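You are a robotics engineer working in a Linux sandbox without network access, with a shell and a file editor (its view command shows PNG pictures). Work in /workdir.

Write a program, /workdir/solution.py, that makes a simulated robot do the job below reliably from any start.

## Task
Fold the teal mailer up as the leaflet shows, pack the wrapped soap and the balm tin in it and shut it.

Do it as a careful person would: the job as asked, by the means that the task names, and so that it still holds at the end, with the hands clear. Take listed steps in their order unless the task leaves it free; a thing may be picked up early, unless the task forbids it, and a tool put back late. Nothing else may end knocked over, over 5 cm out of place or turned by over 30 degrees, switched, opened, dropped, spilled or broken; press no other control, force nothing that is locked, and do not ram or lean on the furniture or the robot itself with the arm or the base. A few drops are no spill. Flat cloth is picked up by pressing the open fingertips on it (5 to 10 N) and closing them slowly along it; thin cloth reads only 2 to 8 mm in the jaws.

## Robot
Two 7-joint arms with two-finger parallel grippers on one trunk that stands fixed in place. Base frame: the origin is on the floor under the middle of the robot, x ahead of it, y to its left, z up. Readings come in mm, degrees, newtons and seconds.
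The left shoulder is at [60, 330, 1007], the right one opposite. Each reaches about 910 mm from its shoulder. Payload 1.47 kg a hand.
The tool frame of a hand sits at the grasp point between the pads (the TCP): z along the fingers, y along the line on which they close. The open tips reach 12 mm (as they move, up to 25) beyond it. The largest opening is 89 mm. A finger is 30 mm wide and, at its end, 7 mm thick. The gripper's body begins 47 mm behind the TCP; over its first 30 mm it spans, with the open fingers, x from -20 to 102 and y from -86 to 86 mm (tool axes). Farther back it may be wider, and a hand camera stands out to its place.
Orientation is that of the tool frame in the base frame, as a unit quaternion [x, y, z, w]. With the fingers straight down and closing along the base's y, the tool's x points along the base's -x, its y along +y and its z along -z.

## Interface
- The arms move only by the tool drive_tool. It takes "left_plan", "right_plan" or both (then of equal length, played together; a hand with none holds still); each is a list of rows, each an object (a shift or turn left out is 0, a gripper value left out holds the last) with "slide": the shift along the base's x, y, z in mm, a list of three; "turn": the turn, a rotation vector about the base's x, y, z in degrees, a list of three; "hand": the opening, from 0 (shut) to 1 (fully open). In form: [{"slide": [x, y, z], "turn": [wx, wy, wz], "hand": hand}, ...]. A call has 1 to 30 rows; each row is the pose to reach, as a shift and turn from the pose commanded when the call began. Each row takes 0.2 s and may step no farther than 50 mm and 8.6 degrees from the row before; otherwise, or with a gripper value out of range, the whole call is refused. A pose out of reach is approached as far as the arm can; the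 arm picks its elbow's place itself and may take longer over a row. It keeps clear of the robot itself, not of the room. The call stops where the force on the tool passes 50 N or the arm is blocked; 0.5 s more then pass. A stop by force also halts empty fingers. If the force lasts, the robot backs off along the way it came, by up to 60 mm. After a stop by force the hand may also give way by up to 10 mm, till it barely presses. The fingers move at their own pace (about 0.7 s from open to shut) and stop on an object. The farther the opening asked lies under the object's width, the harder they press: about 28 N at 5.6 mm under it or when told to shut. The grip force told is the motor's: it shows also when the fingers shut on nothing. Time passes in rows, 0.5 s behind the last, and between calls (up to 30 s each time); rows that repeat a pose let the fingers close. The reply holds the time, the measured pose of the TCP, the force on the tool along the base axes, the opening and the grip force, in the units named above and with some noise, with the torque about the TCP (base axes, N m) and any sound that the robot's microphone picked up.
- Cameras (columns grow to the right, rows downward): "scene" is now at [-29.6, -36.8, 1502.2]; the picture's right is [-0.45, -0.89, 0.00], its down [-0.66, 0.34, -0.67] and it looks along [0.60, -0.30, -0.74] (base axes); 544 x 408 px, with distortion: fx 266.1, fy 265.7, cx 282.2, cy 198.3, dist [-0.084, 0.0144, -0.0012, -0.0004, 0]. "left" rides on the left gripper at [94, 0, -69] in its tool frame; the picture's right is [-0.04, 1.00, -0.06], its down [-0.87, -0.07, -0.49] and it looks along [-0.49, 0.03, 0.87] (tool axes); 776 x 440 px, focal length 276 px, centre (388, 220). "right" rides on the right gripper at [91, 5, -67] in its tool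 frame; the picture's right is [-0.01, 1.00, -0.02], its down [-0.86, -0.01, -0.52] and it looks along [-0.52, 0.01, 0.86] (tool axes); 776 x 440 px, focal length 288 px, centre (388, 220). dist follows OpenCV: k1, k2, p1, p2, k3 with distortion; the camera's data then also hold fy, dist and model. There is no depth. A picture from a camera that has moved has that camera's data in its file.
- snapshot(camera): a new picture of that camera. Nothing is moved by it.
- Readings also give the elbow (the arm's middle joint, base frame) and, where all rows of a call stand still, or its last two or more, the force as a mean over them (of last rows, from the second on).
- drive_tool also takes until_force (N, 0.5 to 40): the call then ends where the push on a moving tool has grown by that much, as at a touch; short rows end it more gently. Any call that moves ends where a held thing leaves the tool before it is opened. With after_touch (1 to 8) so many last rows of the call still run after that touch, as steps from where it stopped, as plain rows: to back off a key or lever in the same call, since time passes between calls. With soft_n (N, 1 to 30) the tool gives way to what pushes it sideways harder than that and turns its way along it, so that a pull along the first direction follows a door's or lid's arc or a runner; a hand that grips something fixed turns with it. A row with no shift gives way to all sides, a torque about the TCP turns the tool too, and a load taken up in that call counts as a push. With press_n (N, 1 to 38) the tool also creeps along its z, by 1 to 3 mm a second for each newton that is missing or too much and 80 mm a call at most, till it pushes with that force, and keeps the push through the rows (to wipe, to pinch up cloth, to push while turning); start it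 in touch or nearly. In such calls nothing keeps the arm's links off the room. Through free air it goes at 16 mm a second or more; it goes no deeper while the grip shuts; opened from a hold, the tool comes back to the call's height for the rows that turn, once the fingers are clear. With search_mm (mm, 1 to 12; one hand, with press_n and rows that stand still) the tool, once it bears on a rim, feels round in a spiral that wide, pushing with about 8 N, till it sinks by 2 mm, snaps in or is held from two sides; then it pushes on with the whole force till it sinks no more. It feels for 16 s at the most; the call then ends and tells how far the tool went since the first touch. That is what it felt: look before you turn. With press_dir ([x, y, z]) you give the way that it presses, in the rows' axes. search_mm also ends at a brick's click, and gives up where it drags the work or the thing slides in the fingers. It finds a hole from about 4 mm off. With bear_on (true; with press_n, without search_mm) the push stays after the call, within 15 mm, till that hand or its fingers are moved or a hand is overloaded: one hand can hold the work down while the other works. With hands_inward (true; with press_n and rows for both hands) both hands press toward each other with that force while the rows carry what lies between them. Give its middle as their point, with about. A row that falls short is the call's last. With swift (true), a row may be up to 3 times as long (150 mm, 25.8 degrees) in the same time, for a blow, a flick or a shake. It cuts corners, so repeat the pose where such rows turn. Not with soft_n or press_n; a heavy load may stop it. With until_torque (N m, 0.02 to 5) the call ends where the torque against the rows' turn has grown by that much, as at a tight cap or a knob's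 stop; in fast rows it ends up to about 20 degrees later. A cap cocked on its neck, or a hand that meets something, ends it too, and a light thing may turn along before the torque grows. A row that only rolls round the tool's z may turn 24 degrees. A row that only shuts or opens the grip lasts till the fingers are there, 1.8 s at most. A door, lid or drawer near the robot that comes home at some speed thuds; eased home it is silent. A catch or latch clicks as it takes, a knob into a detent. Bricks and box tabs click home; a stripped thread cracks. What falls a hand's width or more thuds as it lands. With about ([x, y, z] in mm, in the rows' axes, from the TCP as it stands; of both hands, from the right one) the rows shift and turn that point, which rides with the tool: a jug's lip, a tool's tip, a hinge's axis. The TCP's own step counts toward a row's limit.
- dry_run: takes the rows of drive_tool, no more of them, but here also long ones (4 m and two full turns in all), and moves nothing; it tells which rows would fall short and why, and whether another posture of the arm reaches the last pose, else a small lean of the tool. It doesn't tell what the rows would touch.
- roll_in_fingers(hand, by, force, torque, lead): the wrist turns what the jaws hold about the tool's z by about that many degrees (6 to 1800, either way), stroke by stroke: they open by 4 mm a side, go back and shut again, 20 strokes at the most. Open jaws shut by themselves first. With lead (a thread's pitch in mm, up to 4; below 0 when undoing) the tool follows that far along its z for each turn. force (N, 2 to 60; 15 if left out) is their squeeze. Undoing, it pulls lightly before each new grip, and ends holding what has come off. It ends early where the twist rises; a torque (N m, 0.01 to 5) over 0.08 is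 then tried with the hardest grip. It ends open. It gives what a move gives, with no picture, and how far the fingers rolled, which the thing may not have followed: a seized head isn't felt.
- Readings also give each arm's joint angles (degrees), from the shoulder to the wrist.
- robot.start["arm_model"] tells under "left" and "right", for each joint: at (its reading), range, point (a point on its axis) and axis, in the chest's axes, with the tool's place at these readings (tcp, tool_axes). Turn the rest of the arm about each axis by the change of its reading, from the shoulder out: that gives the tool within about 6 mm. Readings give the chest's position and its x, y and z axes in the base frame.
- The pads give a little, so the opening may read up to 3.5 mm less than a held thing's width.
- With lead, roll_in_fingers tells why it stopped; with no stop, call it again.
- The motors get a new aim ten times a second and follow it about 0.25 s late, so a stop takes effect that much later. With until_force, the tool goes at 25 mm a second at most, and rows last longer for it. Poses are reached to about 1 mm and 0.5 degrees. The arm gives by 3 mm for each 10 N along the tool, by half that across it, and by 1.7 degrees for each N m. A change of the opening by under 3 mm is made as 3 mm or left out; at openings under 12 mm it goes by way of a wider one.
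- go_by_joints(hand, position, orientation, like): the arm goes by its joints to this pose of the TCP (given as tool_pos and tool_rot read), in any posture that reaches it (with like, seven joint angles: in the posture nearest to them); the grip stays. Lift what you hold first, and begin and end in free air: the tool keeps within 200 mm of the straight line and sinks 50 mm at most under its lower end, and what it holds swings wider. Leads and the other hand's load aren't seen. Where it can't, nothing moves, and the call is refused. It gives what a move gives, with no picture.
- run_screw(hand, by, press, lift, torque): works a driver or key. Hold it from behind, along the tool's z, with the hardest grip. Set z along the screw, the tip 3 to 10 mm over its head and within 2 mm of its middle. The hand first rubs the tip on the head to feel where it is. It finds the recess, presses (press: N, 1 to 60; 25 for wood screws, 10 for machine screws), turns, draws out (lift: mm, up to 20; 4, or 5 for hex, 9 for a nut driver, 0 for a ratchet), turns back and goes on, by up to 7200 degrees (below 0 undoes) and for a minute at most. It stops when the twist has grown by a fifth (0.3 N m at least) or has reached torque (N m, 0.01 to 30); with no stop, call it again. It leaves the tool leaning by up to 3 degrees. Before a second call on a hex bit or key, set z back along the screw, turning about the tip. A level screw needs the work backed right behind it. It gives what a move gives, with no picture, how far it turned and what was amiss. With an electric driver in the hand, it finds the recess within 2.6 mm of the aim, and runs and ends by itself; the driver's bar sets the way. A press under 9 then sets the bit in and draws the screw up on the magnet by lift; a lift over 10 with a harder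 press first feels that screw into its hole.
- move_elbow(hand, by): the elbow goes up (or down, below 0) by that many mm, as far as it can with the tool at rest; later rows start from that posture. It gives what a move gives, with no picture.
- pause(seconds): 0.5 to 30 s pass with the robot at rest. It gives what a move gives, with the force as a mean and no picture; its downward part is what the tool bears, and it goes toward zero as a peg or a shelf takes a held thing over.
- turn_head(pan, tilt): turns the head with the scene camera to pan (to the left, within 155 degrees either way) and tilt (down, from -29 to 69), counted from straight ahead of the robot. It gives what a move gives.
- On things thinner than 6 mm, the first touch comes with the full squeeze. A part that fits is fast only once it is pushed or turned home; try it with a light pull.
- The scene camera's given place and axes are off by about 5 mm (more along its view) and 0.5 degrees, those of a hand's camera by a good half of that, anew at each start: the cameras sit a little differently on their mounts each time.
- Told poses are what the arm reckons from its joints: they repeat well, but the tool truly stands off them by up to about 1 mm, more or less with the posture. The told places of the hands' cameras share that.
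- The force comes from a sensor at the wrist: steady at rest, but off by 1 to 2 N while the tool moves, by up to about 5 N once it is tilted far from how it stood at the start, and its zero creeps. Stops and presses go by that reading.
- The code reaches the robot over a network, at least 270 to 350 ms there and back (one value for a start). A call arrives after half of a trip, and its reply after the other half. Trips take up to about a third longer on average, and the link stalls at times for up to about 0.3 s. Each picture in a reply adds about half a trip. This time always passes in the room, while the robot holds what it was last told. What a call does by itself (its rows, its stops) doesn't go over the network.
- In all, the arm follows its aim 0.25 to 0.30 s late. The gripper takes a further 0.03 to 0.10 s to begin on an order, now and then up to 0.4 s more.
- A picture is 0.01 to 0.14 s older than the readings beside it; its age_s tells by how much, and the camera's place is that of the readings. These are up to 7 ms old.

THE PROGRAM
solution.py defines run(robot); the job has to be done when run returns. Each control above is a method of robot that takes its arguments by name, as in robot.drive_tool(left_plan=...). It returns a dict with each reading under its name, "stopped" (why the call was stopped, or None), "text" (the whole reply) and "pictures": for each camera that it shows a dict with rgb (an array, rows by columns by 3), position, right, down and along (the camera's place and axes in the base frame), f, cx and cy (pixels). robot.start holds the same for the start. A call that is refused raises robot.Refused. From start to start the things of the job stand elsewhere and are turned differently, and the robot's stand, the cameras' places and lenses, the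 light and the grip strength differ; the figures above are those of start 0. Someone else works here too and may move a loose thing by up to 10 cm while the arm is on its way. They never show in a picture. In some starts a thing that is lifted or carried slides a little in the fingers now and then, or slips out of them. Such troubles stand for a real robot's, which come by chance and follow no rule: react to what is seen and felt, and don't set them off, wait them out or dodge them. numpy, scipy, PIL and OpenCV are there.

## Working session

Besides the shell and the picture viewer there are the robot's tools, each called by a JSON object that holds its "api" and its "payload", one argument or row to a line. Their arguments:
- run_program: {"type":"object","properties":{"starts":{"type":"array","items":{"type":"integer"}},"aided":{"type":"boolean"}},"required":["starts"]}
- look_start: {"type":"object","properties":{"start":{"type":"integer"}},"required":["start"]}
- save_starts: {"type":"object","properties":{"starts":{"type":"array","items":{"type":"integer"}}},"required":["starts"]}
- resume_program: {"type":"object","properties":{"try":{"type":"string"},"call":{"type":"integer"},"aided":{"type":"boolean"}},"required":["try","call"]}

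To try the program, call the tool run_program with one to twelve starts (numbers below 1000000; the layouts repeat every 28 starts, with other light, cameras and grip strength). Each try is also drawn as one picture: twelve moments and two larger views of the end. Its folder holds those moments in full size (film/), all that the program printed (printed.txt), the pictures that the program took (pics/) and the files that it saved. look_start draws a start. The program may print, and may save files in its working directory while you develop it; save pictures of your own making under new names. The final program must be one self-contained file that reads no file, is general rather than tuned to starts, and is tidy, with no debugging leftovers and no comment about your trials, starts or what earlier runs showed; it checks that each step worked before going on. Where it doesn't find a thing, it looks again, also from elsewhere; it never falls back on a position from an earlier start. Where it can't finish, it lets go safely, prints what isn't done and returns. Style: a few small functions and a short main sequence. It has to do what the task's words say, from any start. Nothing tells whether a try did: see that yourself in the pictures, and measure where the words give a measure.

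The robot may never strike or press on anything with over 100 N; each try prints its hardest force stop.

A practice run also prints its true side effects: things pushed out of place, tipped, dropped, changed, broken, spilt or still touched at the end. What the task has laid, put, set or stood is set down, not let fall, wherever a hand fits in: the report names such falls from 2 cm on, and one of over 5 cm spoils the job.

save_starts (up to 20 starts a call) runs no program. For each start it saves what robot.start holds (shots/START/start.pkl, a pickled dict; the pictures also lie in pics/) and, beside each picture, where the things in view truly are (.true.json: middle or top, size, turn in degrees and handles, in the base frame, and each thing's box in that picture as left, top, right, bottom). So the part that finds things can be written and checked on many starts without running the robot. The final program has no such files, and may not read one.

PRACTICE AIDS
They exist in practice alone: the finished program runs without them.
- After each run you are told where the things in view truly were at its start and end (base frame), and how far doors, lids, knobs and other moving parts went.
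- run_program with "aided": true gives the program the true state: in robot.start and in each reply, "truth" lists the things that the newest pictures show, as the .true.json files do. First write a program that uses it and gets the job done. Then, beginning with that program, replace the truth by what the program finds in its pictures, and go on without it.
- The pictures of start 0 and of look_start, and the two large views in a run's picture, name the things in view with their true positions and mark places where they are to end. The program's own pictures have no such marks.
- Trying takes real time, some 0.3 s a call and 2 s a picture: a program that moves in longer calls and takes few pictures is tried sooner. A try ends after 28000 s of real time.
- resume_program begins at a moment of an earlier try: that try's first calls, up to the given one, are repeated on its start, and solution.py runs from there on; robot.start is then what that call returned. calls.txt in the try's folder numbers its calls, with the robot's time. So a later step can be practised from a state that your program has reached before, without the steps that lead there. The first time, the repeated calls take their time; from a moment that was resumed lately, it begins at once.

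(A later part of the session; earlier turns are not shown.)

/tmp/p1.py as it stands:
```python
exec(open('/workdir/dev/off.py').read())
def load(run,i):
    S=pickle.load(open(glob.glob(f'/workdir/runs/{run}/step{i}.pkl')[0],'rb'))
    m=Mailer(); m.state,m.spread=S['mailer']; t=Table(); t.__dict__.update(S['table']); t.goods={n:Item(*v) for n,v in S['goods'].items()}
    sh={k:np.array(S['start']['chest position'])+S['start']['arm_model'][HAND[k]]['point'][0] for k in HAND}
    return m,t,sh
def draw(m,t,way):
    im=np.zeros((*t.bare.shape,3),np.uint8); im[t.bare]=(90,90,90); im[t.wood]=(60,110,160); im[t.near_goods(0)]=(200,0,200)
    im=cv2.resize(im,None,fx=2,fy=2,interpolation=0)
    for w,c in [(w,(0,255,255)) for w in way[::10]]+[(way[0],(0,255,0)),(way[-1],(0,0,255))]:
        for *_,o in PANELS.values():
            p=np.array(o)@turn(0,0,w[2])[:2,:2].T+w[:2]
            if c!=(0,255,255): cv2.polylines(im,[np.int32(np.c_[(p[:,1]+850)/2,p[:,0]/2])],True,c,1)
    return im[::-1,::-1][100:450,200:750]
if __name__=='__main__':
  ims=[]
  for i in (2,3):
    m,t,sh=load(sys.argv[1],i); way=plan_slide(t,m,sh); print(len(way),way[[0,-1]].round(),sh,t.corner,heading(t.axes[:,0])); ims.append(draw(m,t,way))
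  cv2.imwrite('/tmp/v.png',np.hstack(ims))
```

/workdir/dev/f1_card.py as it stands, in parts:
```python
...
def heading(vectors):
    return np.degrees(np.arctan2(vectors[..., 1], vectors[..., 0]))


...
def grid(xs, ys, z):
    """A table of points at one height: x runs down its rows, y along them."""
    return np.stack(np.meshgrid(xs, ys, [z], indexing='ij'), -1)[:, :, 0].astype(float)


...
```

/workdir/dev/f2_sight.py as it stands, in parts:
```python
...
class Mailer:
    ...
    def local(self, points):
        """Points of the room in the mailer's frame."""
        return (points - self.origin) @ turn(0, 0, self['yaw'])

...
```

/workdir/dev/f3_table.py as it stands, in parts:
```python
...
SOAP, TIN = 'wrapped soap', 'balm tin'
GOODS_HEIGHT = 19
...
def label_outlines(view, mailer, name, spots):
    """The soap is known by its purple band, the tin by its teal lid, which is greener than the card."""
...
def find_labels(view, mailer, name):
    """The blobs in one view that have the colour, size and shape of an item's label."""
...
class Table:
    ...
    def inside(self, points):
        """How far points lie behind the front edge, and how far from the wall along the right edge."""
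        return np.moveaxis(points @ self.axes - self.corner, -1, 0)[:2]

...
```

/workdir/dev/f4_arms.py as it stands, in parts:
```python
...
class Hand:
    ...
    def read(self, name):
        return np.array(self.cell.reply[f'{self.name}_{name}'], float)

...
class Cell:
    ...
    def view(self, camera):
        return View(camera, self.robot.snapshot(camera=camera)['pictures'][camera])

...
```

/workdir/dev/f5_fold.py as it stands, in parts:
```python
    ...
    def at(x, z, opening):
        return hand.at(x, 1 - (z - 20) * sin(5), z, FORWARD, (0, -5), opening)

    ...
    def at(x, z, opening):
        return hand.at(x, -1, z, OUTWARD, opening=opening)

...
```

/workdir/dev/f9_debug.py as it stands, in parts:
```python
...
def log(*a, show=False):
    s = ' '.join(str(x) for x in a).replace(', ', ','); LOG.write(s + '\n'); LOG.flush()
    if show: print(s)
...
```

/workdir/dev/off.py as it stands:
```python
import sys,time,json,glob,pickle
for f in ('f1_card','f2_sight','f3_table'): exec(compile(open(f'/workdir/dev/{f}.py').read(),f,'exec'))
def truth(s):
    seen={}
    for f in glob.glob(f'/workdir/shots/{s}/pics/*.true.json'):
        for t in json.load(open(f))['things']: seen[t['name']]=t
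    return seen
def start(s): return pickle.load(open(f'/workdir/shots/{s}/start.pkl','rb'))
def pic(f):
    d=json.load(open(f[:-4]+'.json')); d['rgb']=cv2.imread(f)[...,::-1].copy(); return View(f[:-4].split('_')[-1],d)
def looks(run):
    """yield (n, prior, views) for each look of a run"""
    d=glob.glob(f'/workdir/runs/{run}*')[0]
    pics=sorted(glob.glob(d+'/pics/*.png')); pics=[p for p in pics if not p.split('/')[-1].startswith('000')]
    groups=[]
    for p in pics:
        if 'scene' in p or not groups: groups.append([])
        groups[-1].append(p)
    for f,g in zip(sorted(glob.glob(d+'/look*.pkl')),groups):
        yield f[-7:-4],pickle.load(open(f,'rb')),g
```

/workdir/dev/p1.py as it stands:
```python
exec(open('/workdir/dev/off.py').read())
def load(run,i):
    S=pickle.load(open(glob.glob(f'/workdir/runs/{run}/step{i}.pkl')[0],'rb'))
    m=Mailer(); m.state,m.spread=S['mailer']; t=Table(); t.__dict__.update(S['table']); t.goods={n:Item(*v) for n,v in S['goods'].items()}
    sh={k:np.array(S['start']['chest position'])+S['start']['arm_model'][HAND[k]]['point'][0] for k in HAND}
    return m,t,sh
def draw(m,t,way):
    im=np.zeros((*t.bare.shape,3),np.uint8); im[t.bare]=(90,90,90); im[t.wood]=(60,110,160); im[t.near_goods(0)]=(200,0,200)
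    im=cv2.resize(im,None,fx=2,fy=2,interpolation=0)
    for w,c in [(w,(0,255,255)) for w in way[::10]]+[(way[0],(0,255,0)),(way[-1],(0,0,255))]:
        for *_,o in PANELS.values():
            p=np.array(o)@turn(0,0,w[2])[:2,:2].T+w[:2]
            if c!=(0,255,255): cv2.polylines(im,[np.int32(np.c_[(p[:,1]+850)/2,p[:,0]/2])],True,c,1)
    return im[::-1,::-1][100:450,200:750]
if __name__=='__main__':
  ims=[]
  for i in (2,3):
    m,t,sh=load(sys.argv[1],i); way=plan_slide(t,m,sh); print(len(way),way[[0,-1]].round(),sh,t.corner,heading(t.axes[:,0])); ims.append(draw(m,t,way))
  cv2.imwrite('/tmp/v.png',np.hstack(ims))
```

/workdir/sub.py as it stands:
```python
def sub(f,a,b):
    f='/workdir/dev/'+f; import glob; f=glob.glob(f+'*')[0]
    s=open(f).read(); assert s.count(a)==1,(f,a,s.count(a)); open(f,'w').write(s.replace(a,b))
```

```bash
cd /workdir && cat > dev/d3.py <<'E'
exec(open('/workdir/dev/p1.py').read().split("if __name__")[0])
def discs(view, mailer, eps=0.03, least=0.45):
    spots = grid(np.arange(150, 1000, 2), np.arange(-800, 600, 2), mailer['z'] + GOODS_HEIGHT)
    shade = np.log(view.at(view.rgb, mailer.state, spots) + 20)
    slope = cv2.Sobel(shade, -1, 0, 1) + 1j * cv2.Sobel(shade, -1, 1, 0)
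    edges = (slope ** 2).sum(-1) / ((np.abs(slope) ** 2).sum(-1) + eps)
    around = grid(np.arange(-32, 33, 2), np.arange(-32, 33, 2), 0)
    radii = np.arange(22, 31)
    scores = []
    for radius in radii:
        ring = np.exp(-(np.linalg.norm(around, axis=-1) - radius) ** 2 / 3)
        scores.append(sum(cv2.filter2D(part, -1, ring * wave(2 * heading(around)) / ring.sum()) for part, wave in ((edges.real, cos), (edges.imag, sin))))
    scores = np.array(scores)
    best = scores.max(0)
    for row, column in np.argwhere((best > least) & (best == ndimage.maximum_filter(best, 21))):
        yield spots[row, column], radii[scores[:, row, column].argmax()], best[row, column], scores[:, row, column]
if __name__=='__main__':
  for n,ks in (('086_start41',(518,521,523,525)),('086_start51',(488,491,493,495)),('086_start43',(522,527,532,537,542))):
    m,t,sh=load(n,13)
    for k in ks:
        v=pic(f'/workdir/runs/{n}/pics/{k}_right.png'); t0=time.time()
        print(n,k,[(m.local(c).round().tolist(),r,round(float(s),2),np.round(ss*100).astype(int).tolist()) for c,r,s,ss in discs(v,m)], round(time.time()-t0,2))
E
python3 dev/d3.py
```

```text
086_start41 518 [([139.0, 1.0, 19.0], np.int64(22), 0.55, [55, 54, 51, 47, 44, 42, 41, 40, 38]), ([40.0, 4.0, 19.0], np.int64(27), 0.91, [66, 71, 74, 79, 87, 91, 91, 85, 73]), ([-178.0, -15.0, 19.0], np.int64(26), 0.51, [34, 40, 46, 50, 51, 49, 45, 41, 38]), ([116.0, 123.0, 19.0], np.int64(27), 0.5, [16, 26, 36, 43, 48, 50, 49, 45, 39])] 0.26
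086_start41 521 [([39.0, 6.0, 19.0], np.int64(28), 0.92, [55, 67, 73, 76, 81, 88, 92, 88, 76]), ([-145.0, 1.0, 19.0], np.int64(24), 0.47, [45, 47, 47, 44, 39, 32, 26, 24, 26])] 0.24
086_start41 523 [([39.0, 6.0, 19.0], np.int64(28), 0.92, [54, 67, 73, 76, 82, 89, 92, 87, 73]), ([-328.0, 191.0, 19.0], np.int64(23), 0.52, [52, 52, 49, 43, 36, 29, 23, 20, 18]), ([266.0, 507.0, 19.0], np.int64(24), 0.54, [51, 54, 54, 49, 41, 35, 32, 31, 31]), ([-292.0, 373.0, 19.0], np.int64(23), 0.52, [48, 52, 51, 45, 36, 28, 22, 18, 12]), ([-291.0, 398.0, 19.0], np.int64(22), 0.48, [48, 47, 45, 42, 39, 34, 30, 28, 28])] 0.25
086_start41 525 [([40.0, 4.0, 19.0], np.int64(28), 0.89, [58, 63, 67, 72, 77, 84, 89, 88, 78]), ([-356.0, 265.0, 19.0], np.int64(28), 0.5, [27, 36, 42, 46, 47, 49, 50, 48, 44])] 0.25
086_start51 488 [([139.0, 10.0, 19.0], np.int64(22), 0.49, [49, 47, 45, 42, 38, 34, 30, 26, 22]), ([40.0, 7.0, 19.0], np.int64(22), 0.95, [95, 93, 90, 87, 85, 82, 74, 64, 51]), ([217.0, 271.0, 19.0], np.int64(26), 0.68, [44, 55, 63, 67, 68, 66, 64, 61, 58]), ([113.0, 269.0, 19.0], np.int64(30), 0.67, [42, 38, 35, 34, 39, 48, 56, 63, 67]), ([35.0, 300.0, 19.0], np.int64(23), 0.47, [46, 47, 46, 43, 39, 35, 31, 27, 22]), ([380.0, 417.0, 19.0], np.int64(23), 0.46, [45, 46, 45, 43, 41, 38, 35, 31, 28]), ([149.0, 489.0, 19.0], np.int64(30), 0.47, [7, 7, 10, 16, 24, 32, 40, 45, 47])] 0.24
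086_start51 491 [([-279.0, -71.0, 19.0], np.int64(22), 0.51, [51, 43, 31, 19, 8, 2, -2, -3, -2]), ([41.0, 3.0, 19.0], np.int64(26), 0.89, [57, 65, 75, 85, 89, 88, 79, 62, 42]), ([368.0, 249.0, 19.0], np.int64(29), 0.48, [18, 25, 31, 36, 40, 44, 47, 48, 46]), ([366.0, 328.0, 19.0], np.int64(22), 0.46, [46, 45, 42, 38, 33, 29, 25, 22, 18]), ([-315.0, 197.0, 19.0], np.int64(27), 0.48, [24, 33, 40, 45, 48, 48, 47, 44, 41]), ([-361.0, 359.0, 19.0], np.int64(22), 0.45, [45, 40, 35, 31, 27, 23, 20, 16, 11])] 0.24
086_start51 493 [([41.0, 3.0, 19.0], np.int64(26), 0.88, [57, 64, 76, 85, 88, 82, 70, 53, 37]), ([-157.0, 80.0, 19.0], np.int64(25), 0.45, [38, 42, 45, 45, 44, 39, 33, 29, 25]), ([228.0, 382.0, 19.0], np.int64(22), 0.46, [46, 43, 38, 31, 24, 16, 10, 4, 0]), ([246.0, 419.0, 19.0], np.int64(22), 0.47, [47, 44, 39, 33, 26, 19, 15, 14, 14])] 0.25
086_start51 495 [([-44.0, -24.0, 19.0], np.int64(22), 0.48, [48, 45, 39, 31, 24, 20, 18, 19, 21]), ([40.0, 5.0, 19.0], np.int64(27), 0.88, [73, 74, 76, 80, 86, 88, 83, 70, 51]), ([-318.0, -51.0, 19.0], np.int64(23), 0.46, [45, 46, 45, 44, 41, 37, 33, 28, 23]), ([-34.0, 25.0, 19.0], np.int64(28), 0.46, [16, 25, 35, 41, 44, 46, 46, 44, 40]), ([-135.0, 85.0, 19.0], np.int64(26), 0.48, [34, 40, 45, 48, 48, 46, 40, 31, 21]), ([190.0, 292.0, 19.0], np.int64(22), 0.46, [46, 42, 35, 25, 14, 7, 3, 4, 7]), ([-330.0, 247.0, 19.0], np.int64(22), 0.5, [50, 50, 46, 41, 36, 31, 27, 22, 16]), ([-217.0, 411.0, 19.0], np.int64(22), 0.52, [52, 50, 47, 43, 38, 32, 25, 18, 12])] 0.26
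086_start43 522 [([246.0, -315.0, 19.0], np.int64(22), 0.53, [53, 50, 45, 35, 24, 17, 15, 14, 12]), ([338.0, -252.0, 19.0], np.int64(22), 0.49, [49, 44, 37, 30, 24, 20, 16, 11, 6]), ([414.0, -204.0, 19.0], np.int64(27), 0.92, [41, 56, 71, 83, 90, 92, 89, 81, 66]), ([-248.0, -186.0, 19.0], np.int64(25), 0.5, [41, 46, 49, 50, 50, 47, 42, 36, 32]), ([-189.0, -160.0, 19.0], np.int64(30), 0.52, [13, 14, 16, 21, 28, 34, 41, 48, 52]), ([-24.0, -12.0, 19.0], np.int64(24), 0.45, [36, 42, 45, 45, 43, 41, 39, 36, 31]), ([37.0, 8.0, 19.0], np.int64(30), 0.55, [29, 31, 34, 37, 40, 44, 49, 53, 55]), ([130.0, 48.0, 19.0], np.int64(23), 0.5, [48, 50, 49, 47, 44, 40, 35, 30, 25])] 0.24
086_start43 527 [([347.0, -254.0, 19.0], np.int64(22), 0.49, [49, 48, 43, 33, 21, 13, 7, 4, 2]), ([415.0, -206.0, 19.0], np.int64(26), 0.53, [31, 40, 48, 53, 53, 48, 40, 29, 18]), ([-113.0, -248.0, 19.0], np.int64(28), 0.54, [27, 30, 37, 44, 50, 53, 54, 51, 46]), ([-168.0, -145.0, 19.0], np.int64(28), 0.49, [18, 22, 30, 37, 43, 47, 49, 49, 46]), ([-143.0, -136.0, 19.0], np.int64(22), 0.45, [45, 43, 39, 35, 30, 26, 23, 23, 23]), ([-116.0, -97.0, 19.0], np.int64(22), 0.5, [50, 46, 41, 35, 30, 26, 23, 21, 21]), ([-166.0, -95.0, 19.0], np.int64(22), 0.46, [46, 44, 39, 32, 25, 17, 12, 9, 8]), ([-216.0, -99.0, 19.0], np.int64(23), 0.46, [45, 46, 42, 34, 26, 19, 15, 12, 11]), ([147.0, -3.0, 19.0], np.int64(24), 0.47, [42, 46, 47, 46, 43, 39, 35, 31, 28]), ([34.0, 5.0, 19.0], np.int64(28), 0.52, [32, 36, 40, 44, 47, 50, 52, 52, 50]), ([147.0, 46.0, 19.0], np.int64(25), 0.49, [43, 46, 48, 49, 48, 47, 44, 40, 36]), ([-301.0, 55.0, 19.0], np.int64(25), 0.5, [42, 46, 49, 50, 50, 47, 40, 32, 25]), ([129.0, 231.0, 19.0], np.int64(25), 0.47, [27, 36, 44, 47, 44, 36, 29, 23, 20])] 0.24
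086_start43 532 [([504.0, -167.0, 19.0], np.int64(30), 0.63, [27, 25, 28, 32, 38, 46, 54, 60, 63]), ([125.0, 1.0, 19.0], np.int64(22), 0.52, [52, 47, 42, 40, 39, 38, 35, 32, 27]), ([451.0, 108.0, 19.0], np.int64(26), 0.45, [37, 40, 43, 45, 45, 44, 40, 35, 31]), ([123.0, 42.0, 19.0], np.int64(22), 0.5, [50, 48, 47, 44, 41, 37, 31, 24, 18])] 0.23
086_start43 537 [([413.0, -206.0, 19.0], np.int64(27), 0.92, [35, 52, 71, 85, 92, 92, 87, 75, 59]), ([496.0, 85.0, 19.0], np.int64(30), 0.47, [28, 24, 23, 25, 29, 34, 39, 44, 47]), ([26.0, 3.0, 19.0], np.int64(29), 0.52, [22, 25, 29, 33, 39, 45, 50, 52, 51]), ([132.0, 42.0, 19.0], np.int64(22), 0.59, [59, 55, 50, 48, 47, 44, 41, 37, 32]), ([447.0, 182.0, 19.0], np.int64(27), 0.55, [35, 38, 42, 48, 53, 55, 55, 52, 48]), ([222.0, 385.0, 19.0], np.int64(24), 0.47, [35, 43, 47, 45, 39, 35, 31, 24, 17]), ([175.0, 383.0, 19.0], np.int64(25), 0.46, [37, 43, 45, 46, 43, 38, 31, 23, 16])] 0.23
086_start43 542 [([141.0, -11.0, 19.0], np.int64(23), 0.48, [47, 48, 48, 47, 44, 41, 37, 35, 33]), ([33.0, -1.0, 19.0], np.int64(30), 0.52, [26, 31, 35, 39, 41, 44, 46, 49, 52]), ([130.0, 40.0, 19.0], np.int64(22), 0.58, [58, 54, 49, 43, 39, 36, 33, 30, 27]), ([-178.0, 20.0, 19.0], np.int64(30), 0.45, [19, 21, 24, 30, 36, 41, 43, 45, 45]), ([130.0, 178.0, 19.0], np.int64(24), 0.62, [58, 60, 62, 61, 56, 47, 36, 27, 20]), ([123.0, 222.0, 19.0], np.int64(25), 0.54, [43, 47, 52, 54, 53, 50, 47, 44, 40]), ([275.0, 309.0, 19.0], np.int64(30), 0.47, [27, 29, 28, 29, 31, 34, 39, 44, 47]), ([156.0, 321.0, 19.0], np.int64(28), 0.51, [32, 34, 37, 42, 47, 50, 51, 51, 49])] 0.24
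```

```bash
cd /workdir && cat > dev/d4.py <<'E'
exec(open('/workdir/dev/p1.py').read().split("if __name__")[0])
def discs(view, mailer, eps=0.03, least=0.6):
    spots = grid(np.arange(150, 1000, 2), np.arange(-800, 600, 2), mailer['z'] + GOODS_HEIGHT)
    shade = np.log(view.at(view.rgb, mailer.state, spots) + 20)
    slope = cv2.Sobel(shade, -1, 0, 1) + 1j * cv2.Sobel(shade, -1, 1, 0)
    edges = (slope ** 2).sum(-1) / ((np.abs(slope) ** 2).sum(-1) + eps)
    around = grid(np.arange(-32, 33, 2), np.arange(-32, 33, 2), 0)
    ring = np.exp(-(np.linalg.norm(around, axis=-1) - 27) ** 2 / 6)
    best = sum(cv2.filter2D(part, -1, ring * wave(2 * heading(around)) / ring.sum()) for part, wave in ((edges.real, cos), (edges.imag, sin)))
    for row, column in np.argwhere((best > least) & (best == ndimage.maximum_filter(best, 21))):
        yield spots[row, column], best[row, column]
out=[]
for d in sorted(glob.glob('/workdir/runs/08[3-6]*'))[int(sys.argv[1])::2]:
    n=d.split('/')[-1]; s=int(n.split('start')[1])
    if not glob.glob(d+'/step12.pkl'): continue
    m,t,sh=load(n,12); T=truth(s%28); P=sorted(glob.glob(d+'/pics/*.png'))
    c12=pickle.load(open(d+'/step12.pkl','rb'))['calls']; snaps=[int(l.split()[0]) for l in open(d+'/calls.txt') if 'snapshot' in l]
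    c3=pickle.load(open(d+'/step3.pkl','rb'))['calls']
    c14=pickle.load(open(d+'/step14.pkl','rb'))['calls'] if glob.glob(d+'/step14.pkl') else c12+110
    for p,k in zip(P[3:],snaps):
        if not (k<c3 or c12<k<=c14): continue
        v=pic(p); found=[]
        for c,sc in discs(v,m):
            apart = np.linalg.norm((t.spots - c)[..., :2], axis=-1)
            around = t.bare[(apart > 50) & (apart < 80) & (t.inside(t.spots).min(0) > 10)]
            hue=np.median(v.at(v.hue,m.state,c+grid(np.arange(-12,13,3),np.arange(-12,13,3),0)),(0,1))
            found.append(dict(c=c,s=float(sc),on=t.inside(c).min(),around=around.mean() if len(around) else 0,under=t.bare[apart<25].mean(),hue=hue,local=m.local(c),dist=np.linalg.norm(c-v.picture['position'])))
        old=[i.centre for i in find_labels(v,m,TIN)]
        out.append(dict(n=n,p=p,k=k,found=found,old=old,true=np.array(T[TIN]['centre']),dome=T.get('chrome dome',{}).get('centre')))
pickle.dump(out,open(f'/tmp/d4_{sys.argv[1]}.pkl','wb'))
E
(OMP_NUM_THREADS=1 python3 dev/d4.py 0 & OMP_NUM_THREADS=1 python3 dev/d4.py 1; wait) 2>&1 | tail -5
cat > /tmp/a.py <<'E'
import pickle,numpy as np
O=pickle.load(open('/tmp/d4_0.pkl','rb'))+pickle.load(open('/tmp/d4_1.pkl','rb'))
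print(len(O))
tp=[];fp=[];miss=[]
for o in O:
    cam=o['p'].split('_')[-1][:-4]
    for f in o['found']:
        e=np.linalg.norm((f['c']-o['true'])[:2]); inbox=abs(f['local'][0]-40)<15 and abs(f['local'][1])<20 and o['k']>100
        old=any(np.linalg.norm(c-f['c'])<10 for c in o['old'])
        if e<15: tp.append((cam,f['s'],e,f['dist'],old, min([np.linalg.norm((c-o['true'])[:2]) for c in o['old']]+[99])))
        elif inbox: tp.append((cam+'box',f['s'],0,f['dist'],old,0))
        elif f['on']>0 and f['around']>0.6: fp.append((round(f['s'],2),o['p'][14:],f['c'].round().tolist(),round(f['around'],2),round(f['under'],2),f['hue'].round(2).tolist(),old, o['dome'] and round(np.linalg.norm((f['c']-o['dome'])[:2]))))
    for c in o['old']:
        if not any(np.linalg.norm(c-f['c'])<10 and f['s']>0.75 for f in o['found']): miss.append((o['p'][14:],round(np.linalg.norm((c-o['true'])[:2])),[round(f['s'],2) for f in o['found'] if np.linalg.norm(c-f['c'])<15]))
for cam in sorted({t[0] for t in tp}):
    a=np.array([t[1:] for t in tp if t[0]==cam],float); print(cam,len(a),'old found',a[:,3].sum(),'score pct',np.percentile(a[:,0],[2,10,25,50]).round(2),'err',np.percentile(a[a[:,0]>0.75,1],[50,90,100]).round(1) if (a[:,0]>0.75).any() else '')
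a=np.array([t[1:] for t in tp if t[0]=='right' and t[3]<260],float); print(len(a),np.percentile(a[:,0],[0,10,50]),np.percentile(a[:,1],[50,90,100]),np.percentile(a[a[:,4]<20,4],[50,90,100]))
print(len(fp))
for f in sorted([f for f in fp if not f[6]],reverse=True)[:30]: print(f)
print(len(miss),miss[:40])
E
python3 /tmp/a.py | sed 's/np.float64//g; s/\([0-9]\.[0-9][0-9]\)[0-9]*/\1/g'
```

```text
Shell command timed out.
Tool interaction exceeded 880.0 seconds.
```

```bash

```

```text
(no output)
```

```bash
ps aux | grep d4 | head; ls -la /tmp/d4_*; ls /tmp/a.py; uptime; free -m
```

```text
agent    11090  0.0  0.0   4320  2648 ?        S    04:35   0:00 grep d4
 04:35:28 up 10:21,  0 users,  load average: 4.43, 4.44, 2.86
               total        used        free      shared  buff/cache   available
Mem:            3984         248        3829          13          61        3736
Swap:              0           0           0ls: cannot access '/tmp/d4_*': No such file or directory
ls: cannot access '/tmp/a.py': No such file or directory
```

```bash
cd /workdir && ls dev/d4.py && sed -i "s/^        if not (k<c3 or c12<k<=c14): continue/        if not (k<8 or c12<k<=c14) or ('left' in p and k>8) or ('scene' in p and k>c12+12): continue/; s/^pickle.dump(out/    pickle.dump(out/" dev/d4.py && sed -i '1a cv2.setNumThreads(1)' dev/d4.py && tail -3 dev/d4.py && export OMP_NUM_THREADS=1 OPENBLAS_NUM_THREADS=1 && for i in 0 1; do (timeout 500 python3 dev/d4.py $i > /tmp/d4_$i.out 2>&1 &) ; done
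cat > /tmp/a.py <<'E'
import pickle,numpy as np
O=pickle.load(open('/tmp/d4_0.pkl','rb'))+pickle.load(open('/tmp/d4_1.pkl','rb'))
print(len(O),len({o['n'] for o in O}))
tp=[];fp=[];miss=[]
for o in O:
    cam=o['p'].split('_')[-1][:-4]
    for f in o['found']:
        e=np.linalg.norm((f['c']-o['true'])[:2]); inbox=abs(f['local'][0]-40)<15 and abs(f['local'][1])<20 and o['k']>100
        old=any(np.linalg.norm(c-f['c'])<10 for c in o['old'])
        if e<15: tp.append((cam,f['s'],e,f['dist'],old, min([np.linalg.norm((c-o['true'])[:2]) for c in o['old']]+[99])))
        elif inbox: tp.append((cam+'box',f['s'],0,f['dist'],old,0))
        elif f['on']>0 and f['around']>0.6: fp.append((round(f['s'],2),o['p'][14:],f['c'].round().tolist(),round(f['around'],2),round(f['under'],2),f['hue'].round(2).tolist(),old, o['dome'] and round(np.linalg.norm((f['c']-o['dome'])[:2]))))
    for c in o['old']:
        if not any(np.linalg.norm(c-f['c'])<10 and f['s']>0.75 for f in o['found']): miss.append((o['p'][14:],round(np.linalg.norm((c-o['true'])[:2])),[round(f['s'],2) for f in o['found'] if np.linalg.norm(c-f['c'])<15]))
for cam in sorted({t[0] for t in tp}):
    a=np.array([t[1:] for t in tp if t[0]==cam],float); print(cam,len(a),'old found',a[:,3].sum(),'score pct',np.percentile(a[:,0],[2,10,25,50]).round(2),'err',np.percentile(a[a[:,0]>0.75,1],[50,90,100]).round(1) if (a[:,0]>0.75).any() else '')
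a=np.array([t[1:] for t in tp if t[0]=='right' and t[3]<260],float); print(len(a),np.percentile(a[:,0],[0,10,50]),np.percentile(a[:,1],[50,90,100]),np.percentile(a[a[:,4]<20,4],[50,90,100]))
print(len(fp))
for f in sorted([f for f in fp if not f[6]],reverse=True)[:25]: print(f)
print(len(miss),miss[:30])
E
sleep 240; cat /tmp/d4_*.out; ps aux | grep d4.py | head -4; timeout 60 python3 /tmp/a.py | sed 's/np.float64//g; s/\([0-9]\.[0-9][0-9]\)[0-9]*/\1/g'
```

```text
dev/d4.py
        old=[i.centre for i in find_labels(v,m,TIN)]
        out.append(dict(n=n,p=p,k=k,found=found,old=old,true=np.array(T[TIN]['centre']),dome=T.get('chrome dome',{}).get('centre')))
    pickle.dump(out,open(f'/tmp/d4_{sys.argv[1]}.pkl','wb'))
agent    11127  0.0  0.0   4320  2636 ?        S    04:43   0:00 grep d4.py
563 32
right 278 old found 264.0 score pct [0.65 0.79 0.85 0.91] err [2.2 5.4 9. ]
rightbox 43 old found 25.0 score pct [0.75 0.78 0.81 0.84] err [0. 0. 0.]
scene 52 old found 51.0 score pct [0.73 0.81 0.83 0.85] err [5.  6.7 7.8]
129 [0.61 0.72 0.89] [2.         5.38 8.54] [0.84 2.54 5.80 ]
76
(0.87, '086_start43/pics/429_right.png', [240.0, -512.0, 762.0], (0.98), (1.0), [-0.01, -0.03], False, 783)
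(0.87, '086_start43/pics/414_right.png', [242.0, -512.0, 762.0], (0.98), (1.0), [-0.01, -0.03], False, 782)
(0.86, '086_start43/pics/409_right.png', [242.0, -510.0, 762.0], (0.98), (1.0), [-0.01, -0.02], False, 780)
(0.73, '084_start9/pics/007_left.png', [360.0, 570.0, 754.0], (0.97), (1.0), [0.05, 0.31], False, None)
(0.7, '084_start5/pics/007_left.png', [282.0, 262.0, 762.0], (0.72), (1.0), [0.05, -0.03], False, None)
(0.69, '085_start46/pics/007_left.png', [366.0, 560.0, 767.0], (0.84), (0.0), [0.09, 0.54], False, None)
(0.69, '083_start4/pics/399_right.png', [718.0, -140.0, 751.0], (0.81), (1.0), [-0.10, -0.20], False, None)
(0.68, '086_start43/pics/007_left.png', [324.0, 204.0, 762.0], (1.0), (1.0), [0.00, -0.02], False, 168)
(0.68, '084_start8/pics/007_left.png', [264.0, 172.0, 766.0], (1.0), (1.0), [-0.0, -0.10], False, None)
(0.68, '083_start4/pics/369_right.png', [712.0, -142.0, 751.0], (0.88), (1.0), [-0.11, -0.20], False, None)
(0.66, '085_start51/pics/438_right.png', [442.0, -570.0, 752.0], (1.0), (0.39), [-0.10, -0.20], False, None)
(0.66, '085_start50/pics/403_right.png', [344.0, -500.0, 770.0], (1.0), (1.0), [0.05, -0.03], False, None)
(0.66, '085_start50/pics/007_right.png', [236.0, -348.0, 770.0], (1.0), (0.58), [-0.05, -0.23], False, None)
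(0.65, '085_start50/pics/385_right.png', [726.0, -338.0, 770.0], (0.86), (1.0), [-0.05, -0.18], False, None)
(0.65, '085_start46/pics/007_left.png', [358.0, 224.0, 767.0], (1.0), (1.0), [-0.10, -0.20], False, None)
(0.65, '085_start42/pics/357_right.png', [752.0, -350.0, 754.0], (0.99), (1.0), [-0.11, -0.18], False, None)
(0.65, '084_start7/pics/326_scene.png', [732.0, 34.0, 749.0], (0.66), (0.35), [-0.03, -0.11], False, None)
(0.65, '083_start25/pics/006_scene.png', [846.0, 108.0, 752.0], (1.0), (1.0), [-0.02, -0.05], False, None)
(0.64, '086_start51/pics/437_right.png', [744.0, -376.0, 752.0], (0.74), (1.0), [-0.18, -0.28], False, None)
(0.64, '086_start43/pics/007_left.png', [426.0, 532.0, 762.0], (0.81), (0.0), [0.07, 0.31], False, 309)
(0.64, '086_start41/pics/007_left.png', [250.0, 218.0, 752.0], (0.99), (0.82), [-0.00, -0.10], False, 179)
(0.64, '086_start40/pics/007_left.png', [310.0, 222.0, 754.0], (1.0), (1.0), [-0.12, -0.27], False, None)
(0.64, '086_start40/pics/006_right.png', [414.0, -248.0, 754.0], (1.0), (1.0), [0.43, 0.41], False, None)
(0.64, '085_start40/pics/006_right.png', [414.0, -248.0, 754.0], (1.0), (1.0), [0.43, 0.40], False, None)
(0.64, '084_start7/pics/352_right.png', [270.0, -378.0, 749.0], (1.0), (0.72), [-0.01, -0.15], False, None)
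85 [('084_start27/pics/333_right.png', 2, [0.68]), ('084_start27/pics/333_right.png', 2, [0.68]), ('084_start27/pics/333_right.png', 2, [0.68]), ('084_start8/pics/326_scene.png', 1, [0.72]), ('084_start8/pics/326_scene.png', 2, [0.72]), ('084_start8/pics/326_scene.png', 1, [0.72]), ('084_start8/pics/326_scene.png', 1, [0.72]), ('084_start8/pics/326_scene.png', 1, [0.72]), ('084_start8/pics/326_scene.png', 1, [0.72]), ('084_start8/pics/326_scene.png', 1, [0.72]), ('084_start8/pics/334_right.png', 2, [0.68]), ('085_start38/pics/363_right.png', 0, []), ('085_start38/pics/363_right.png', 0, []), ('085_start38/pics/363_right.png', 0, []), ('085_start38/pics/386_right.png', 0, [0.61]), ('085_start38/pics/386_right.png', 0, [0.61]), ('085_start38/pics/386_right.png', 0, [0.61]), ('085_start38/pics/424_right.png', 1, [0.71]), ('085_start38/pics/424_right.png', 1, [0.71]), ('085_start38/pics/424_right.png', 1, [0.71]), ('085_start38/pics/424_right.png', 1, [0.71]), ('085_start38/pics/424_right.png', 1, [0.71]), ('085_start38/pics/424_right.png', 1, [0.71]), ('085_start38/pics/424_right.png', 1, [0.71]), ('085_start38/pics/439_right.png', 1, [0.72]), ('085_start38/pics/439_right.png', 1, [0.72]), ('085_start38/pics/439_right.png', 1, [0.72]), ('085_start38/pics/439_right.png', 1, [0.72]), ('085_start38/pics/439_right.png', 1, [0.72]), ('085_start38/pics/439_right.png', 1, [0.72])]
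```

```bash
cd /workdir && grep -l -e "no grip on the wrapped" -e "no grip on the balm" runs/*/printed.txt | while read f; do d=$(dirname $f); echo "== $d"; grep -B3 -e "left the tool" $d/log.txt | sed 's/ q\[[^]]*\]//g' | grep -A3 -e "pick_up/grip" | cut -c1-170; done
```

```text
== runs/083_start0
== runs/083_start4
== runs/084_start5
== runs/085_start38
#328 786s pick_up/grip:666 r[304.9,81.2,8.4] F[0.2,0.2,0.0] o54  D[0,-1,0] 0
#329 788s set_down/rise:674 r[304.6,80.3,116.1] F[0.2,-0.2,-0.2] o45  D[0,-1,0] 0
  !#329 set_down/rise:674 stopped in row 5 (right hand): the held thing left the tool; the commanded pose is now the measured one
== runs/085_start51
#382 896s pick_up/grip:666 r[172.6,-31.1,5.2] F[-0.4,0.1,0.5] o53  D[0,-2,0] 0
#383 898s set_down/rise:674 r[173.1,-31.9,154.3] F[-0.4,0.4,0.2] o46  D[0,-2,0] 0
  !#383 set_down/rise:674 stopped in row 6 (right hand): the held thing left the tool; the commanded pose is now the measured one
== runs/086_start31
#393 939s pick_up/grip:668 r[136.1,195.2,9.1] F[0.6,-0.3,0.5] o58  D[1,-1,1] -0
#394 942s set_down/rise:676 r[136.6,195.1,161.7] F[0.7,-0.6,0.4] o58  D[1,-1,1] -0
#395 944s park/travel:684 r[157.0,75.0,167.1] F[0.4,-0.2,1.3] o43  D[1,-1,1] -0
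  !#395 park/travel:684 heard: thud | stopped in row 5 (right hand): the held thing left the tool; the commanded pose is now the measured one
== runs/086_start35
== runs/086_start43
#359 828s pick_up/grip:668 r[344.0,-151.8,6.3] F[-0.2,-0.5,-0.9] o55  D[0,-2,0] 0
#360 830s set_down/rise:676 r[344.1,-152.1,162.2] F[0.1,-0.7,-1.5] o55  D[0,-2,0] 0
#361 831s park/travel:684 r[252.7,-85.5,167.0] F[-0.2,-0.6,-0.3] o39  D[0,-2,0] 0
  !#361 park/travel:684 heard: thud | stopped in row 4 (right hand): the held thing left the tool; the commanded pose is now the measured one
```

```bash
cd /workdir && for d in 083_start0 083_start4 084_start5 086_start35; do echo == $d; sed -n '/^== 12/,/^== 14/p' runs/$d/log.txt | sed 's/ q\[[^]]*\]//g' | grep -B3 -e "left the tool" | cut -c1-150; done; sed -n '/^== 12/,/^== 14/p' runs/086_start54/log.txt | cut -c1-150; grep -c . runs/086_start54/calls.txt; grep -n "hand" runs/086_start54/calls.txt | sed -n '1,2p' | cut -c1-300
```

```text
== 083_start0
== 083_start4
== 084_start5
#416 955s set_down/rise:671 r[343.2,53.2,160.9] F[0.4,0.4,-0.1] o51  D[0,-2,1] 0
#417 958s park/travel:679 r[175.1,-30.0,173.1] F[0.5,0.5,-0.1] o51  D[0,-2,1] 0
#418 960s park/swing:686 r[174.8,-29.9,172.0] F[0.6,0.6,0.2] o41  D[0,-2,1] 0
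  !#418 park/swing:686 heard: thud | stopped (right hand): the held thing left the tool; the commanded pose is now the measured one
== 086_start35
#347 826s set_down/rise:676 r[237.2,37.8,161.6] F[0.8,-0.9,0.0] o51  D[-1,-1,1] 0
#348 829s park/travel:684 r[174.8,-30.1,174.7] F[0.4,-0.5,0.2] o51  D[-1,-1,1] 0
#349 831s park/swing:691 r[175.0,-29.6,172.7] F[0.4,-0.5,1.0] o35  D[-1,-1,1] 0
  !#349 park/swing:691 heard: thud | stopped (right hand): the held thing left the tool; the commanded pose is now the measured one
== 12 pack the wrapped soap call 321
#322 755s park/travel:684 l[175.2,-29.7,171.5] F[0.0,-0.5,-0.1] o0 q[23,14,7,104,-2,63,-159] H[0,0,0]  D[0,0,0] -0
#323 757s let_go/grip:668 r[89.6,-8.4,25.5] F[-0.4,0.0,-0.3] o22 q[13,10,4,138,-11,25,-144]  D[0,0,0] -0
#324 758s travel/rise:676 r[89.6,-8.4,110.6] F[-0.5,-0.3,-0.2] o22 q[12,-1,6,135,-6,39,-148]  D[0,0,0] -0
#325 761s park/travel:684 r[174.9,-29.9,171.6] F[-0.3,-0.4,-0.1] o0 q[8,-11,-1,132,0,58,-163]  D[0,0,0] -0
#326 762s park/travel:684 l[174.7,-30.1,172.7] F[0.6,-0.7,0.1] o0 q[24,13,7,104,-2,62,-158]  D[0,0,0] -0
#327 763s park/swing:691 l[175.1,-29.8,171.8] F[0.6,-0.4,0.1] o0 q[23,13,7,104,-2,62,-159]  D[0,0,0] -0
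#328 765s pack/travel:684 l[249.6,-20.7,200.1] F[0.2,-0.6,-0.5] o0 q[18,10,4,104,-1,67,-167]  D[0,0,0] -0
#329 767s park/travel:684 r[174.9,-29.8,171.5] F[-0.2,-0.2,-0.1] o0 q[8,-10,-1,132,-1,59,-163]  D[0,0,0] -0
  look329 [524.1,-112.8,749.1,-100.1]  c0.11 |  D[0,-1,0] 0
#333 771s park/travel:684 r[175.4,-30.0,172.7] F[-0.2,-0.4,0.1] o0 q[8,-10,-1,132,0,59,-163]  D[0,-1,0] 0
#334 772s park/swing:691 r[175.3,-29.9,172.1] F[-0.1,-0.5,0.1] o0 q[6,-10,1,132,0,59,-134]  D[0,-1,0] 0
#335 775s come_down/travel:684 r[333.8,-5.8,164.1] F[-0.2,-0.1,0.1] o67 q[-5,-12,-6,138,-11,50,-123]  D[0,-1,0] 0
#337 777s pick_up/come_down:1327 r[334.9,-4.5,75.0] F[-0.2,0.0,0.3] o67 q[-6,-2,-7,144,-14,33,-120]  D[0,-1,0] 0
#339 779s pick_up/come_down:1327 r[334.0,-6.1,28.6] F[0.2,-0.1,-0.1] o67 q[-6,5,-8,146,-15,24,-118]  D[0,-1,0] 0
#341 781s pick_up/come_down:1327 r[332.6,-5.9,26.3] F[0.0,-0.4,0.2] o67 q[-6,5,-8,146,-15,24,-118]  D[0,-1,0] 0
#342 783s pack/pick_up:1368 r[333.7,-6.7,4.1] F[-0.2,0.1,0.4] o67 q[-6,9,-8,146,-16,20,-117]  D[0,-1,0] 0
#343 785s pick_up/grip:668 r[332.7,-7.0,6.1] F[0.0,0.0,0.1] o51 q[-6,8,-8,146,-16,21,-117]  D[0,-1,0] 0
#344 787s set_down/rise:676 r[332.8,-6.8,161.3] F[-0.2,0.1,-1.2] o51 q[-5,-13,-7,138,-11,50,-123]  D[0,-1,0] 0
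#345 790s park/travel:684 r[175.0,-29.9,174.2] F[-0.2,-0.5,-0.6] o51 q[5,-10,2,132,0,59,-111]  D[0,-1,0] 0
#346 792s park/swing:691 r[174.7,-29.6,174.6] F[-0.3,-0.2,-0.8] o51 q[9,-10,-2,132,-1,59,-159]  D[0,-1,0] 0
#347 795s pack/set_down:1385 r[-22.2,-0.6,75.7] F[-1.1,-0.3,-0.9] o51 q[19,12,8,127,-3,29,-141]  D[0,-1,0] 0
#348 799s pack/set_down:1387 r[-35.2,3.3,23.3] F[-0.6,-0.4,-1.3] o51 q[20,21,7,125,-6,22,-138]  D[0,-1,0] 0
#349 803s set_down/touch:673 r[-35.2,4.4,10.6] F[-0.8,-0.7,-0.1] o51 q[20,23,7,125,-6,21,-138]  D[0,-1,0] 0
#350 804s set_down/grip:668 r[-34.8,4.0,9.5] F[-1.1,-0.8,1.8] o59 q[21,23,7,125,-7,21,-138]  D[0,-1,0] 0
#351 806s pack/set_down:1395 r[-20.8,-11.4,100.3] F[-0.8,-0.1,-0.4] o58 q[17,8,10,128,-2,32,-141]  D[0,-1,0] 0
#352 808s travel/rise:676 r[-21.0,-11.0,134.9] F[-1.0,-0.5,-0.7] o58 q[17,5,11,126,-1,38,-142]  D[0,-1,0] 0
#353 809s seen_in_box/travel:684 r[0.2,-4.7,135.3] F[-0.5,-0.4,-0.1] o89 q[16,12,10,114,-3,54,-143]  D[0,-1,0] 0
== 13 pack the balm tin call 354
#355 813s park/travel:684 r[175.1,-29.9,172.0] F[-0.7,-0.4,-0.3] o0 q[6,-11,1,132,0,58,-163]  D[0,-1,0] 0
#356 815s park/travel:684 l[175.1,-30.0,172.1] F[0.4,0.0,0.3] o0 q[22,14,8,104,-2,63,-159]  D[0,-1,0] 0
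#357 816s park/travel:684 l[175.2,-30.0,172.2] F[0.3,0.1,0.3] o0 q[22,14,8,104,-2,63,-159]  D[0,-1,0] 0
#358 818s park/swing:691 l[175.2,-29.9,172.2] F[-0.1,-0.4,-0.2] o0 q[26,14,4,104,-1,63,-159]  D[0,-1,0] 0
#359 820s pack/travel:684 l[249.7,-20.1,199.6] F[0.2,-0.5,0.4] o0 q[20,10,1,103,0,66,-168]  D[0,-1,0] 0
#360 821s park/travel:684 r[174.8,-29.7,172.0] F[-0.6,-0.4,0.0] o0 q[6,-10,1,132,0,58,-163]  D[0,-1,0] 0
  look360 [523.9,-112.8,749.1,-100.1]  c0.12 |  D[0,-1,0] 0
#364 825s park/travel:684 r[174.6,-30.2,172.0] F[-0.3,-0.6,0.1] o0 q[6,-10,1,132,0,59,-163]  D[0,-1,0] 0
#365 828s park/swing:691 r[174.7,-30.1,172.1] F[-0.6,-0.3,0.3] o0 q[6,-10,1,132,0,59,-89]  D[0,-1,0] 0
#366 831s come_down/travel:684 r[388.3,-145.4,164.3] F[-0.2,0.0,0.5] o73 q[-12,-34,-9,154,-16,63,-72]  D[0,-1,0] 0
#368 833s pick_up/come_down:1327 r[388.5,-146.9,74.1] F[0.0,0.2,0.3] o73 q[-13,-23,-11,162,-20,44,-68]  D[0,-1,0] 0
#370 835s pick_up/come_down:1327 r[387.3,-147.9,28.9] F[0.1,0.4,0.2] o73 q[-14,-14,-12,164,-23,32,-66]  D[0,-1,0] 0
#372 837s pick_up/come_down:1327 r[387.6,-147.7,26.6] F[-0.1,0.1,0.6] o73 q[-14,-13,-12,164,-23,32,-65]  D[0,-1,0] 0
#373 839s pack/pick_up:1368 r[387.6,-147.0,4.7] F[0.4,0.2,0.3] o73 q[-15,-8,-12,164,-25,26,-63]  D[0,-1,0] 0
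#374 841s pick_up/grip:668 r[387.0,-146.8,6.9] F[-0.1,0.2,-0.3] o58 q[-14,-9,-12,164,-24,27,-64]  D[0,-1,0] 0
#375 843s set_down/rise:676 r[387.2,-147.7,162.3] F[-0.1,0.4,-0.2] o58 q[-11,-35,-10,153,-16,64,-71]  D[0,-1,0] 0
#376 846s park/travel:684 r[174.6,-29.7,174.9] F[-0.6,-0.3,-0.7] o58 q[4,-10,4,132,1,59,-53]  D[0,-1,0] 0
#377 849s park/swing:691 r[174.8,-29.9,174.3] F[-0.6,-0.3,-0.3] o58 q[13,-10,-6,132,-1,58,-159]  D[0,-1,0] 0
#378 852s pack/set_down:1385 r[26.2,-0.7,77.5] F[0.5,0.2,-0.3] o58 q[21,16,10,118,-26,52,-122]  D[0,-1,0] 0
#379 856s pack/set_down:1387 r[37.8,4.6,28.7] F[0.1,0.4,0.1] o58 q[20,21,8,120,-29,45,-120]  D[0,-1,0] 0
#380 860s set_down/touch:673 r[38.2,4.2,14.4] F[0.0,0.2,-0.1] o58 q[20,23,8,120,-30,44,-119]  D[0,-1,0] 0
#381 861s set_down/grip:668 r[36.8,4.7,14.0] F[0.3,0.0,3.2] o66 q[20,24,8,119,-30,44,-119]  D[-1,-1,0] 0
#382 863s pack/set_down:1395 r[24.1,-9.6,100.1] F[0.3,0.4,0.3] o65 q[20,14,11,118,-24,55,-124]  D[-1,-1,0] 0
#383 864s travel/rise:676 r[24.3,-10.0,135.5] F[0.3,0.8,0.2] o65 q[20,11,12,115,-22,60,-126]  D[-1,-1,0] 0
#384 866s seen_in_box/travel:684 r[-0.1,-4.6,135.2] F[-0.2,-0.3,0.1] o89 q[13,12,13,115,-3,54,-142]  D[-1,-1,0] 0
== 14 fold the right wing call 385
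496
```

```bash
cd /workdir && python3 - <<'E'
from sub import sub
sub('f3','''def find_labels(view, mailer, name):
    """The blobs in one view that have the colour, size and shape of an item's label."""
    height = mailer['z'] + GOODS_HEIGHT
    for outline in label_outlines(view, mailer, name, grid(np.arange(150, 1000, 2), np.arange(-800, 600, 2), height)):
''','''def find_rims(view, mailer, spots):
    """The middles of circles as wide as the tin, which show also where its label doesn't."""
    shade = np.log(view.at(view.rgb, mailer.state, spots) + 20)
    slopes = cv2.Sobel(shade, -1, 0, 1) + 1j * cv2.Sobel(shade, -1, 1, 0)
    edges = (slopes ** 2).sum(-1) / ((np.abs(slopes) ** 2).sum(-1) + 0.03)
    around = grid(np.arange(-32, 33, 2), np.arange(-32, 33, 2), 0)
    ring = np.exp(-(np.linalg.norm(around, axis=-1) - 27) ** 2 / 6)
    roundness = sum(cv2.filter2D(part, -1, ring * wave(2 * heading(around)) / ring.sum())
                    for part, wave in ((edges.real, cos), (edges.imag, sin)))
    return spots[(roundness > 0.76) & (roundness == ndimage.maximum_filter(roundness, 21))]


def find_items(view, mailer, name):
    """Whatever in one view has the colour, size and shape of an item, the surest first."""
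    height = mailer['z'] + GOODS_HEIGHT
    spots = grid(np.arange(150, 1000, 2), np.arange(-800, 600, 2), height)
    for outline in label_outlines(view, mailer, name, spots):
''')
E
grep -n "spot_goods\|find_labels\|BACKWARD\|partial" dev/f[1-7]*.py; sed -n 1,110p dev/f5_fold.py
```

```text
dev/f1_card.py:11:from functools import partial
dev/f3_table.py:103:    def spot_goods(self, views, mailer):
dev/f3_table.py:107:            for item in find_labels(view, mailer, name):
dev/f4_arms.py:8:OUTWARD, BACKWARD, FORWARD = 0, 90, 270  # where the camera stands, in the mailer's frame
dev/f5_fold.py:17:    cell.table.spot_goods(views, cell.mailer)
dev/f5_fold.py:28:            cell.table.spot_goods(views, cell.mailer)
dev/f5_fold.py:91:        cell.table.spot_goods(cell.look(), cell.mailer)
dev/f5_fold.py:234:    hold_down(holder, 35, 0, BACKWARD, (22, 12))
dev/f5_fold.py:368:    at = partial(at_side_wall, hand)
dev/f6_pack.py:59:    return name in cell.table.spot_goods([view], cell.mailer) or not gone
dev/f6_pack.py:66:        if name in cell.table.spot_goods([cell.view(hand.name)], cell.mailer):
dev/f6_pack.py:76:        if name in cell.table.spot_goods(cell.look(), cell.mailer):


# ---------------------------------------------------------------- laying the flat card ready

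def standby_pose(hand, from_wall=150):
    """A place above the hand's side of the flat card, from which its camera looks down on it."""
    mailer, table = hand.cell.mailer, hand.cell.table
    point = mailer.origin + turn(0, 0, mailer['yaw']) @ PIVOT + table.axes @ (0, -240 * hand.side, 170)
    point += table.axes[:, 1] * max(0, from_wall - table.inside(point)[1])
    point += table.axes[:, 0] * (np.clip(hand.reach(point), 450, 590) - hand.reach(point))
    return np.r_[point, hand.bearing(point), 0, 0, 0]


def look_at_table(cell):
    views = cell.look()
    cell.table.survey(views, cell.mailer)
    cell.table.spot_goods(views, cell.mailer)


def find_card(cell):
    """Finds the flat card, turning the head if need be, and maps the table around it."""
    views = [View(camera, picture) for camera, picture in cell.robot.start['pictures'].items()]
    for pan in (0, -40, 40, None):
        cell.mailer = Mailer()
        cell.mailer.search(views, np.arange(-270, 90, 12))
        if cell.mailer.fit(views):
            cell.table.survey(views, cell.mailer)
            cell.table.spot_goods(views, cell.mailer)
            return True
        if pan is not None:
            cell.robot.turn_head(pan=pan, tilt=52)
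            views = [cell.view(camera) for camera in ('scene', 'left', 'right')]
    return False


def calibrate(cell):
    """Looks again with both hands turned round and feels the card, which tells the cameras' errors."""
    left, right = cell.hands[LEFT], cell.hands[RIGHT]
    away = cell.table.axes[:, 1] * max(0, 220 - cell.table.inside(right.pose[:3])[1])
    unwind = np.clip(right.bearing(right.pose[:3]) - right.pose[3], -30, 30)
    cell.drive({left: [opened(left.pose, 0)], right: [opened(right.pose + np.r_[away, unwind, 0, 0, 0], 0)]})
    left.swing(standby_pose(left))
    right.swing(standby_pose(right, from_wall=260))
    look_at_table(cell)
    hand = cell.hands[int(leading_side(cell.mailer.origin))]
    cell.hands[-hand.side].travel(standby_pose(cell.hands[-hand.side]), 170)
    hand.travel(np.r_[cell.mailer.origin + (0, 0, 18), hand.bearing(cell.mailer.origin), 0, 0, 0], 100)
    felt = hand.touch(32)
    if felt:
        hand.stay(4, press_n=3, press_dir=DOWN)
        cell.mailer.measure('z', cell.mailer['z'] + hand.tips()[2] - THICK, 0.3)
    hand.travel(standby_pose(hand), 100)
    look_at_table(cell)
    return felt


def slide_poses(hand, way):
    """The poses of a hand whose open fingertips ride on the side flap on its own side of the card."""
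    flap = hand.side * np.sign(-sin(way[len(way) // 2, 2]) or 1)
    points = np.c_[way[:, :2] + 122 * flap * np.c_[cos(way[:, 2]), sin(way[:, 2])], [hand.cell.mailer['z']] * len(way)]
    middle = len(way) // 2
    cameras = way[:, 2] - way[middle, 2] + wrapped(way[middle, 2], hand.bearing(points[middle]) + 20 * hand.side, 180)
    return np.c_[points, cameras, [(0, 0, WIDEST)] * len(way)]


def slide_stroke(cell, way):
    hand = min(cell.hands.values(), key=lambda hand: max(abs(hand.reach(pose[:3]) - 500) for pose in slide_poses(hand, way)))
    poses = slide_poses(hand, way)
    cell.hands[-hand.side].travel(standby_pose(cell.hands[-hand.side]), 170)
    hand.travel(np.r_[raised(poses[0], 110)[:3], hand.pose[3:6], WIDEST], 110)
    hand.swing(raised(poses[0], 110))
    hand.travel(raised(poses[0], 10), 10)
    hand.touch(14)
    hand.stay(4, press_n=14, press_dir=DOWN, bear_on=True)
    hand.go(*(hand.pose + poses - poses[0]), press_n=14, press_dir=DOWN, bear_on=True)
    hand.rise(110)
    cell.mailer.state.update(zip(('x', 'y', 'yaw'), way[-1]))
    hand.swing(np.r_[hand.pose[:3], hand.bearing(hand.pose[:3]), 0, 0, 0])
    hand.travel(standby_pose(hand), 110)


def lay_ready(cell):
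    """Slides the flat card, stroke by stroke, to where both hands can work on it."""
    for tolerance in range(12, 32, 2):
        way = plan_slide(cell.table, cell.mailer, cell.shoulders)
        if np.linalg.norm(way[-1, :2] - way[0, :2]) < tolerance and abs(way[-1, 2] - way[0, 2]) < 5:
            cell.lead = int(leading_side(cell.mailer.origin))
            cell.station = station_near(cell.mailer.origin, cell.shoulders)
            return True
        slide_stroke(cell, ndimage.uniform_filter1d(np.r_[way[:1], way[:20], way[:20][-1:]], 3, 0, mode='nearest'))
        cell.table.spot_goods(cell.look(), cell.mailer)
    return False


# ---------------------------------------------------------------- holding the work

def hold_down(hand, x, y, camera, lean):
    """Pins the card to the table with the shut fingers."""
    hand.park(camera)
    hand.travel(hand.at(x, y, 18, camera, lean), 100)
    if not hand.touch(22):
        raise Failed('no card under the holding hand')
    hand.holding = 'down'
    hand.stay(10, press_n=32, press_dir=DOWN, bear_on=True, soft_n=2)
    hand.stay(3, press_n=32, press_dir=DOWN, bear_on=True)


def hold_ears(hand):
    """Pinches the tips of the two ears on its side."""
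    def at(x, z, opening):
```

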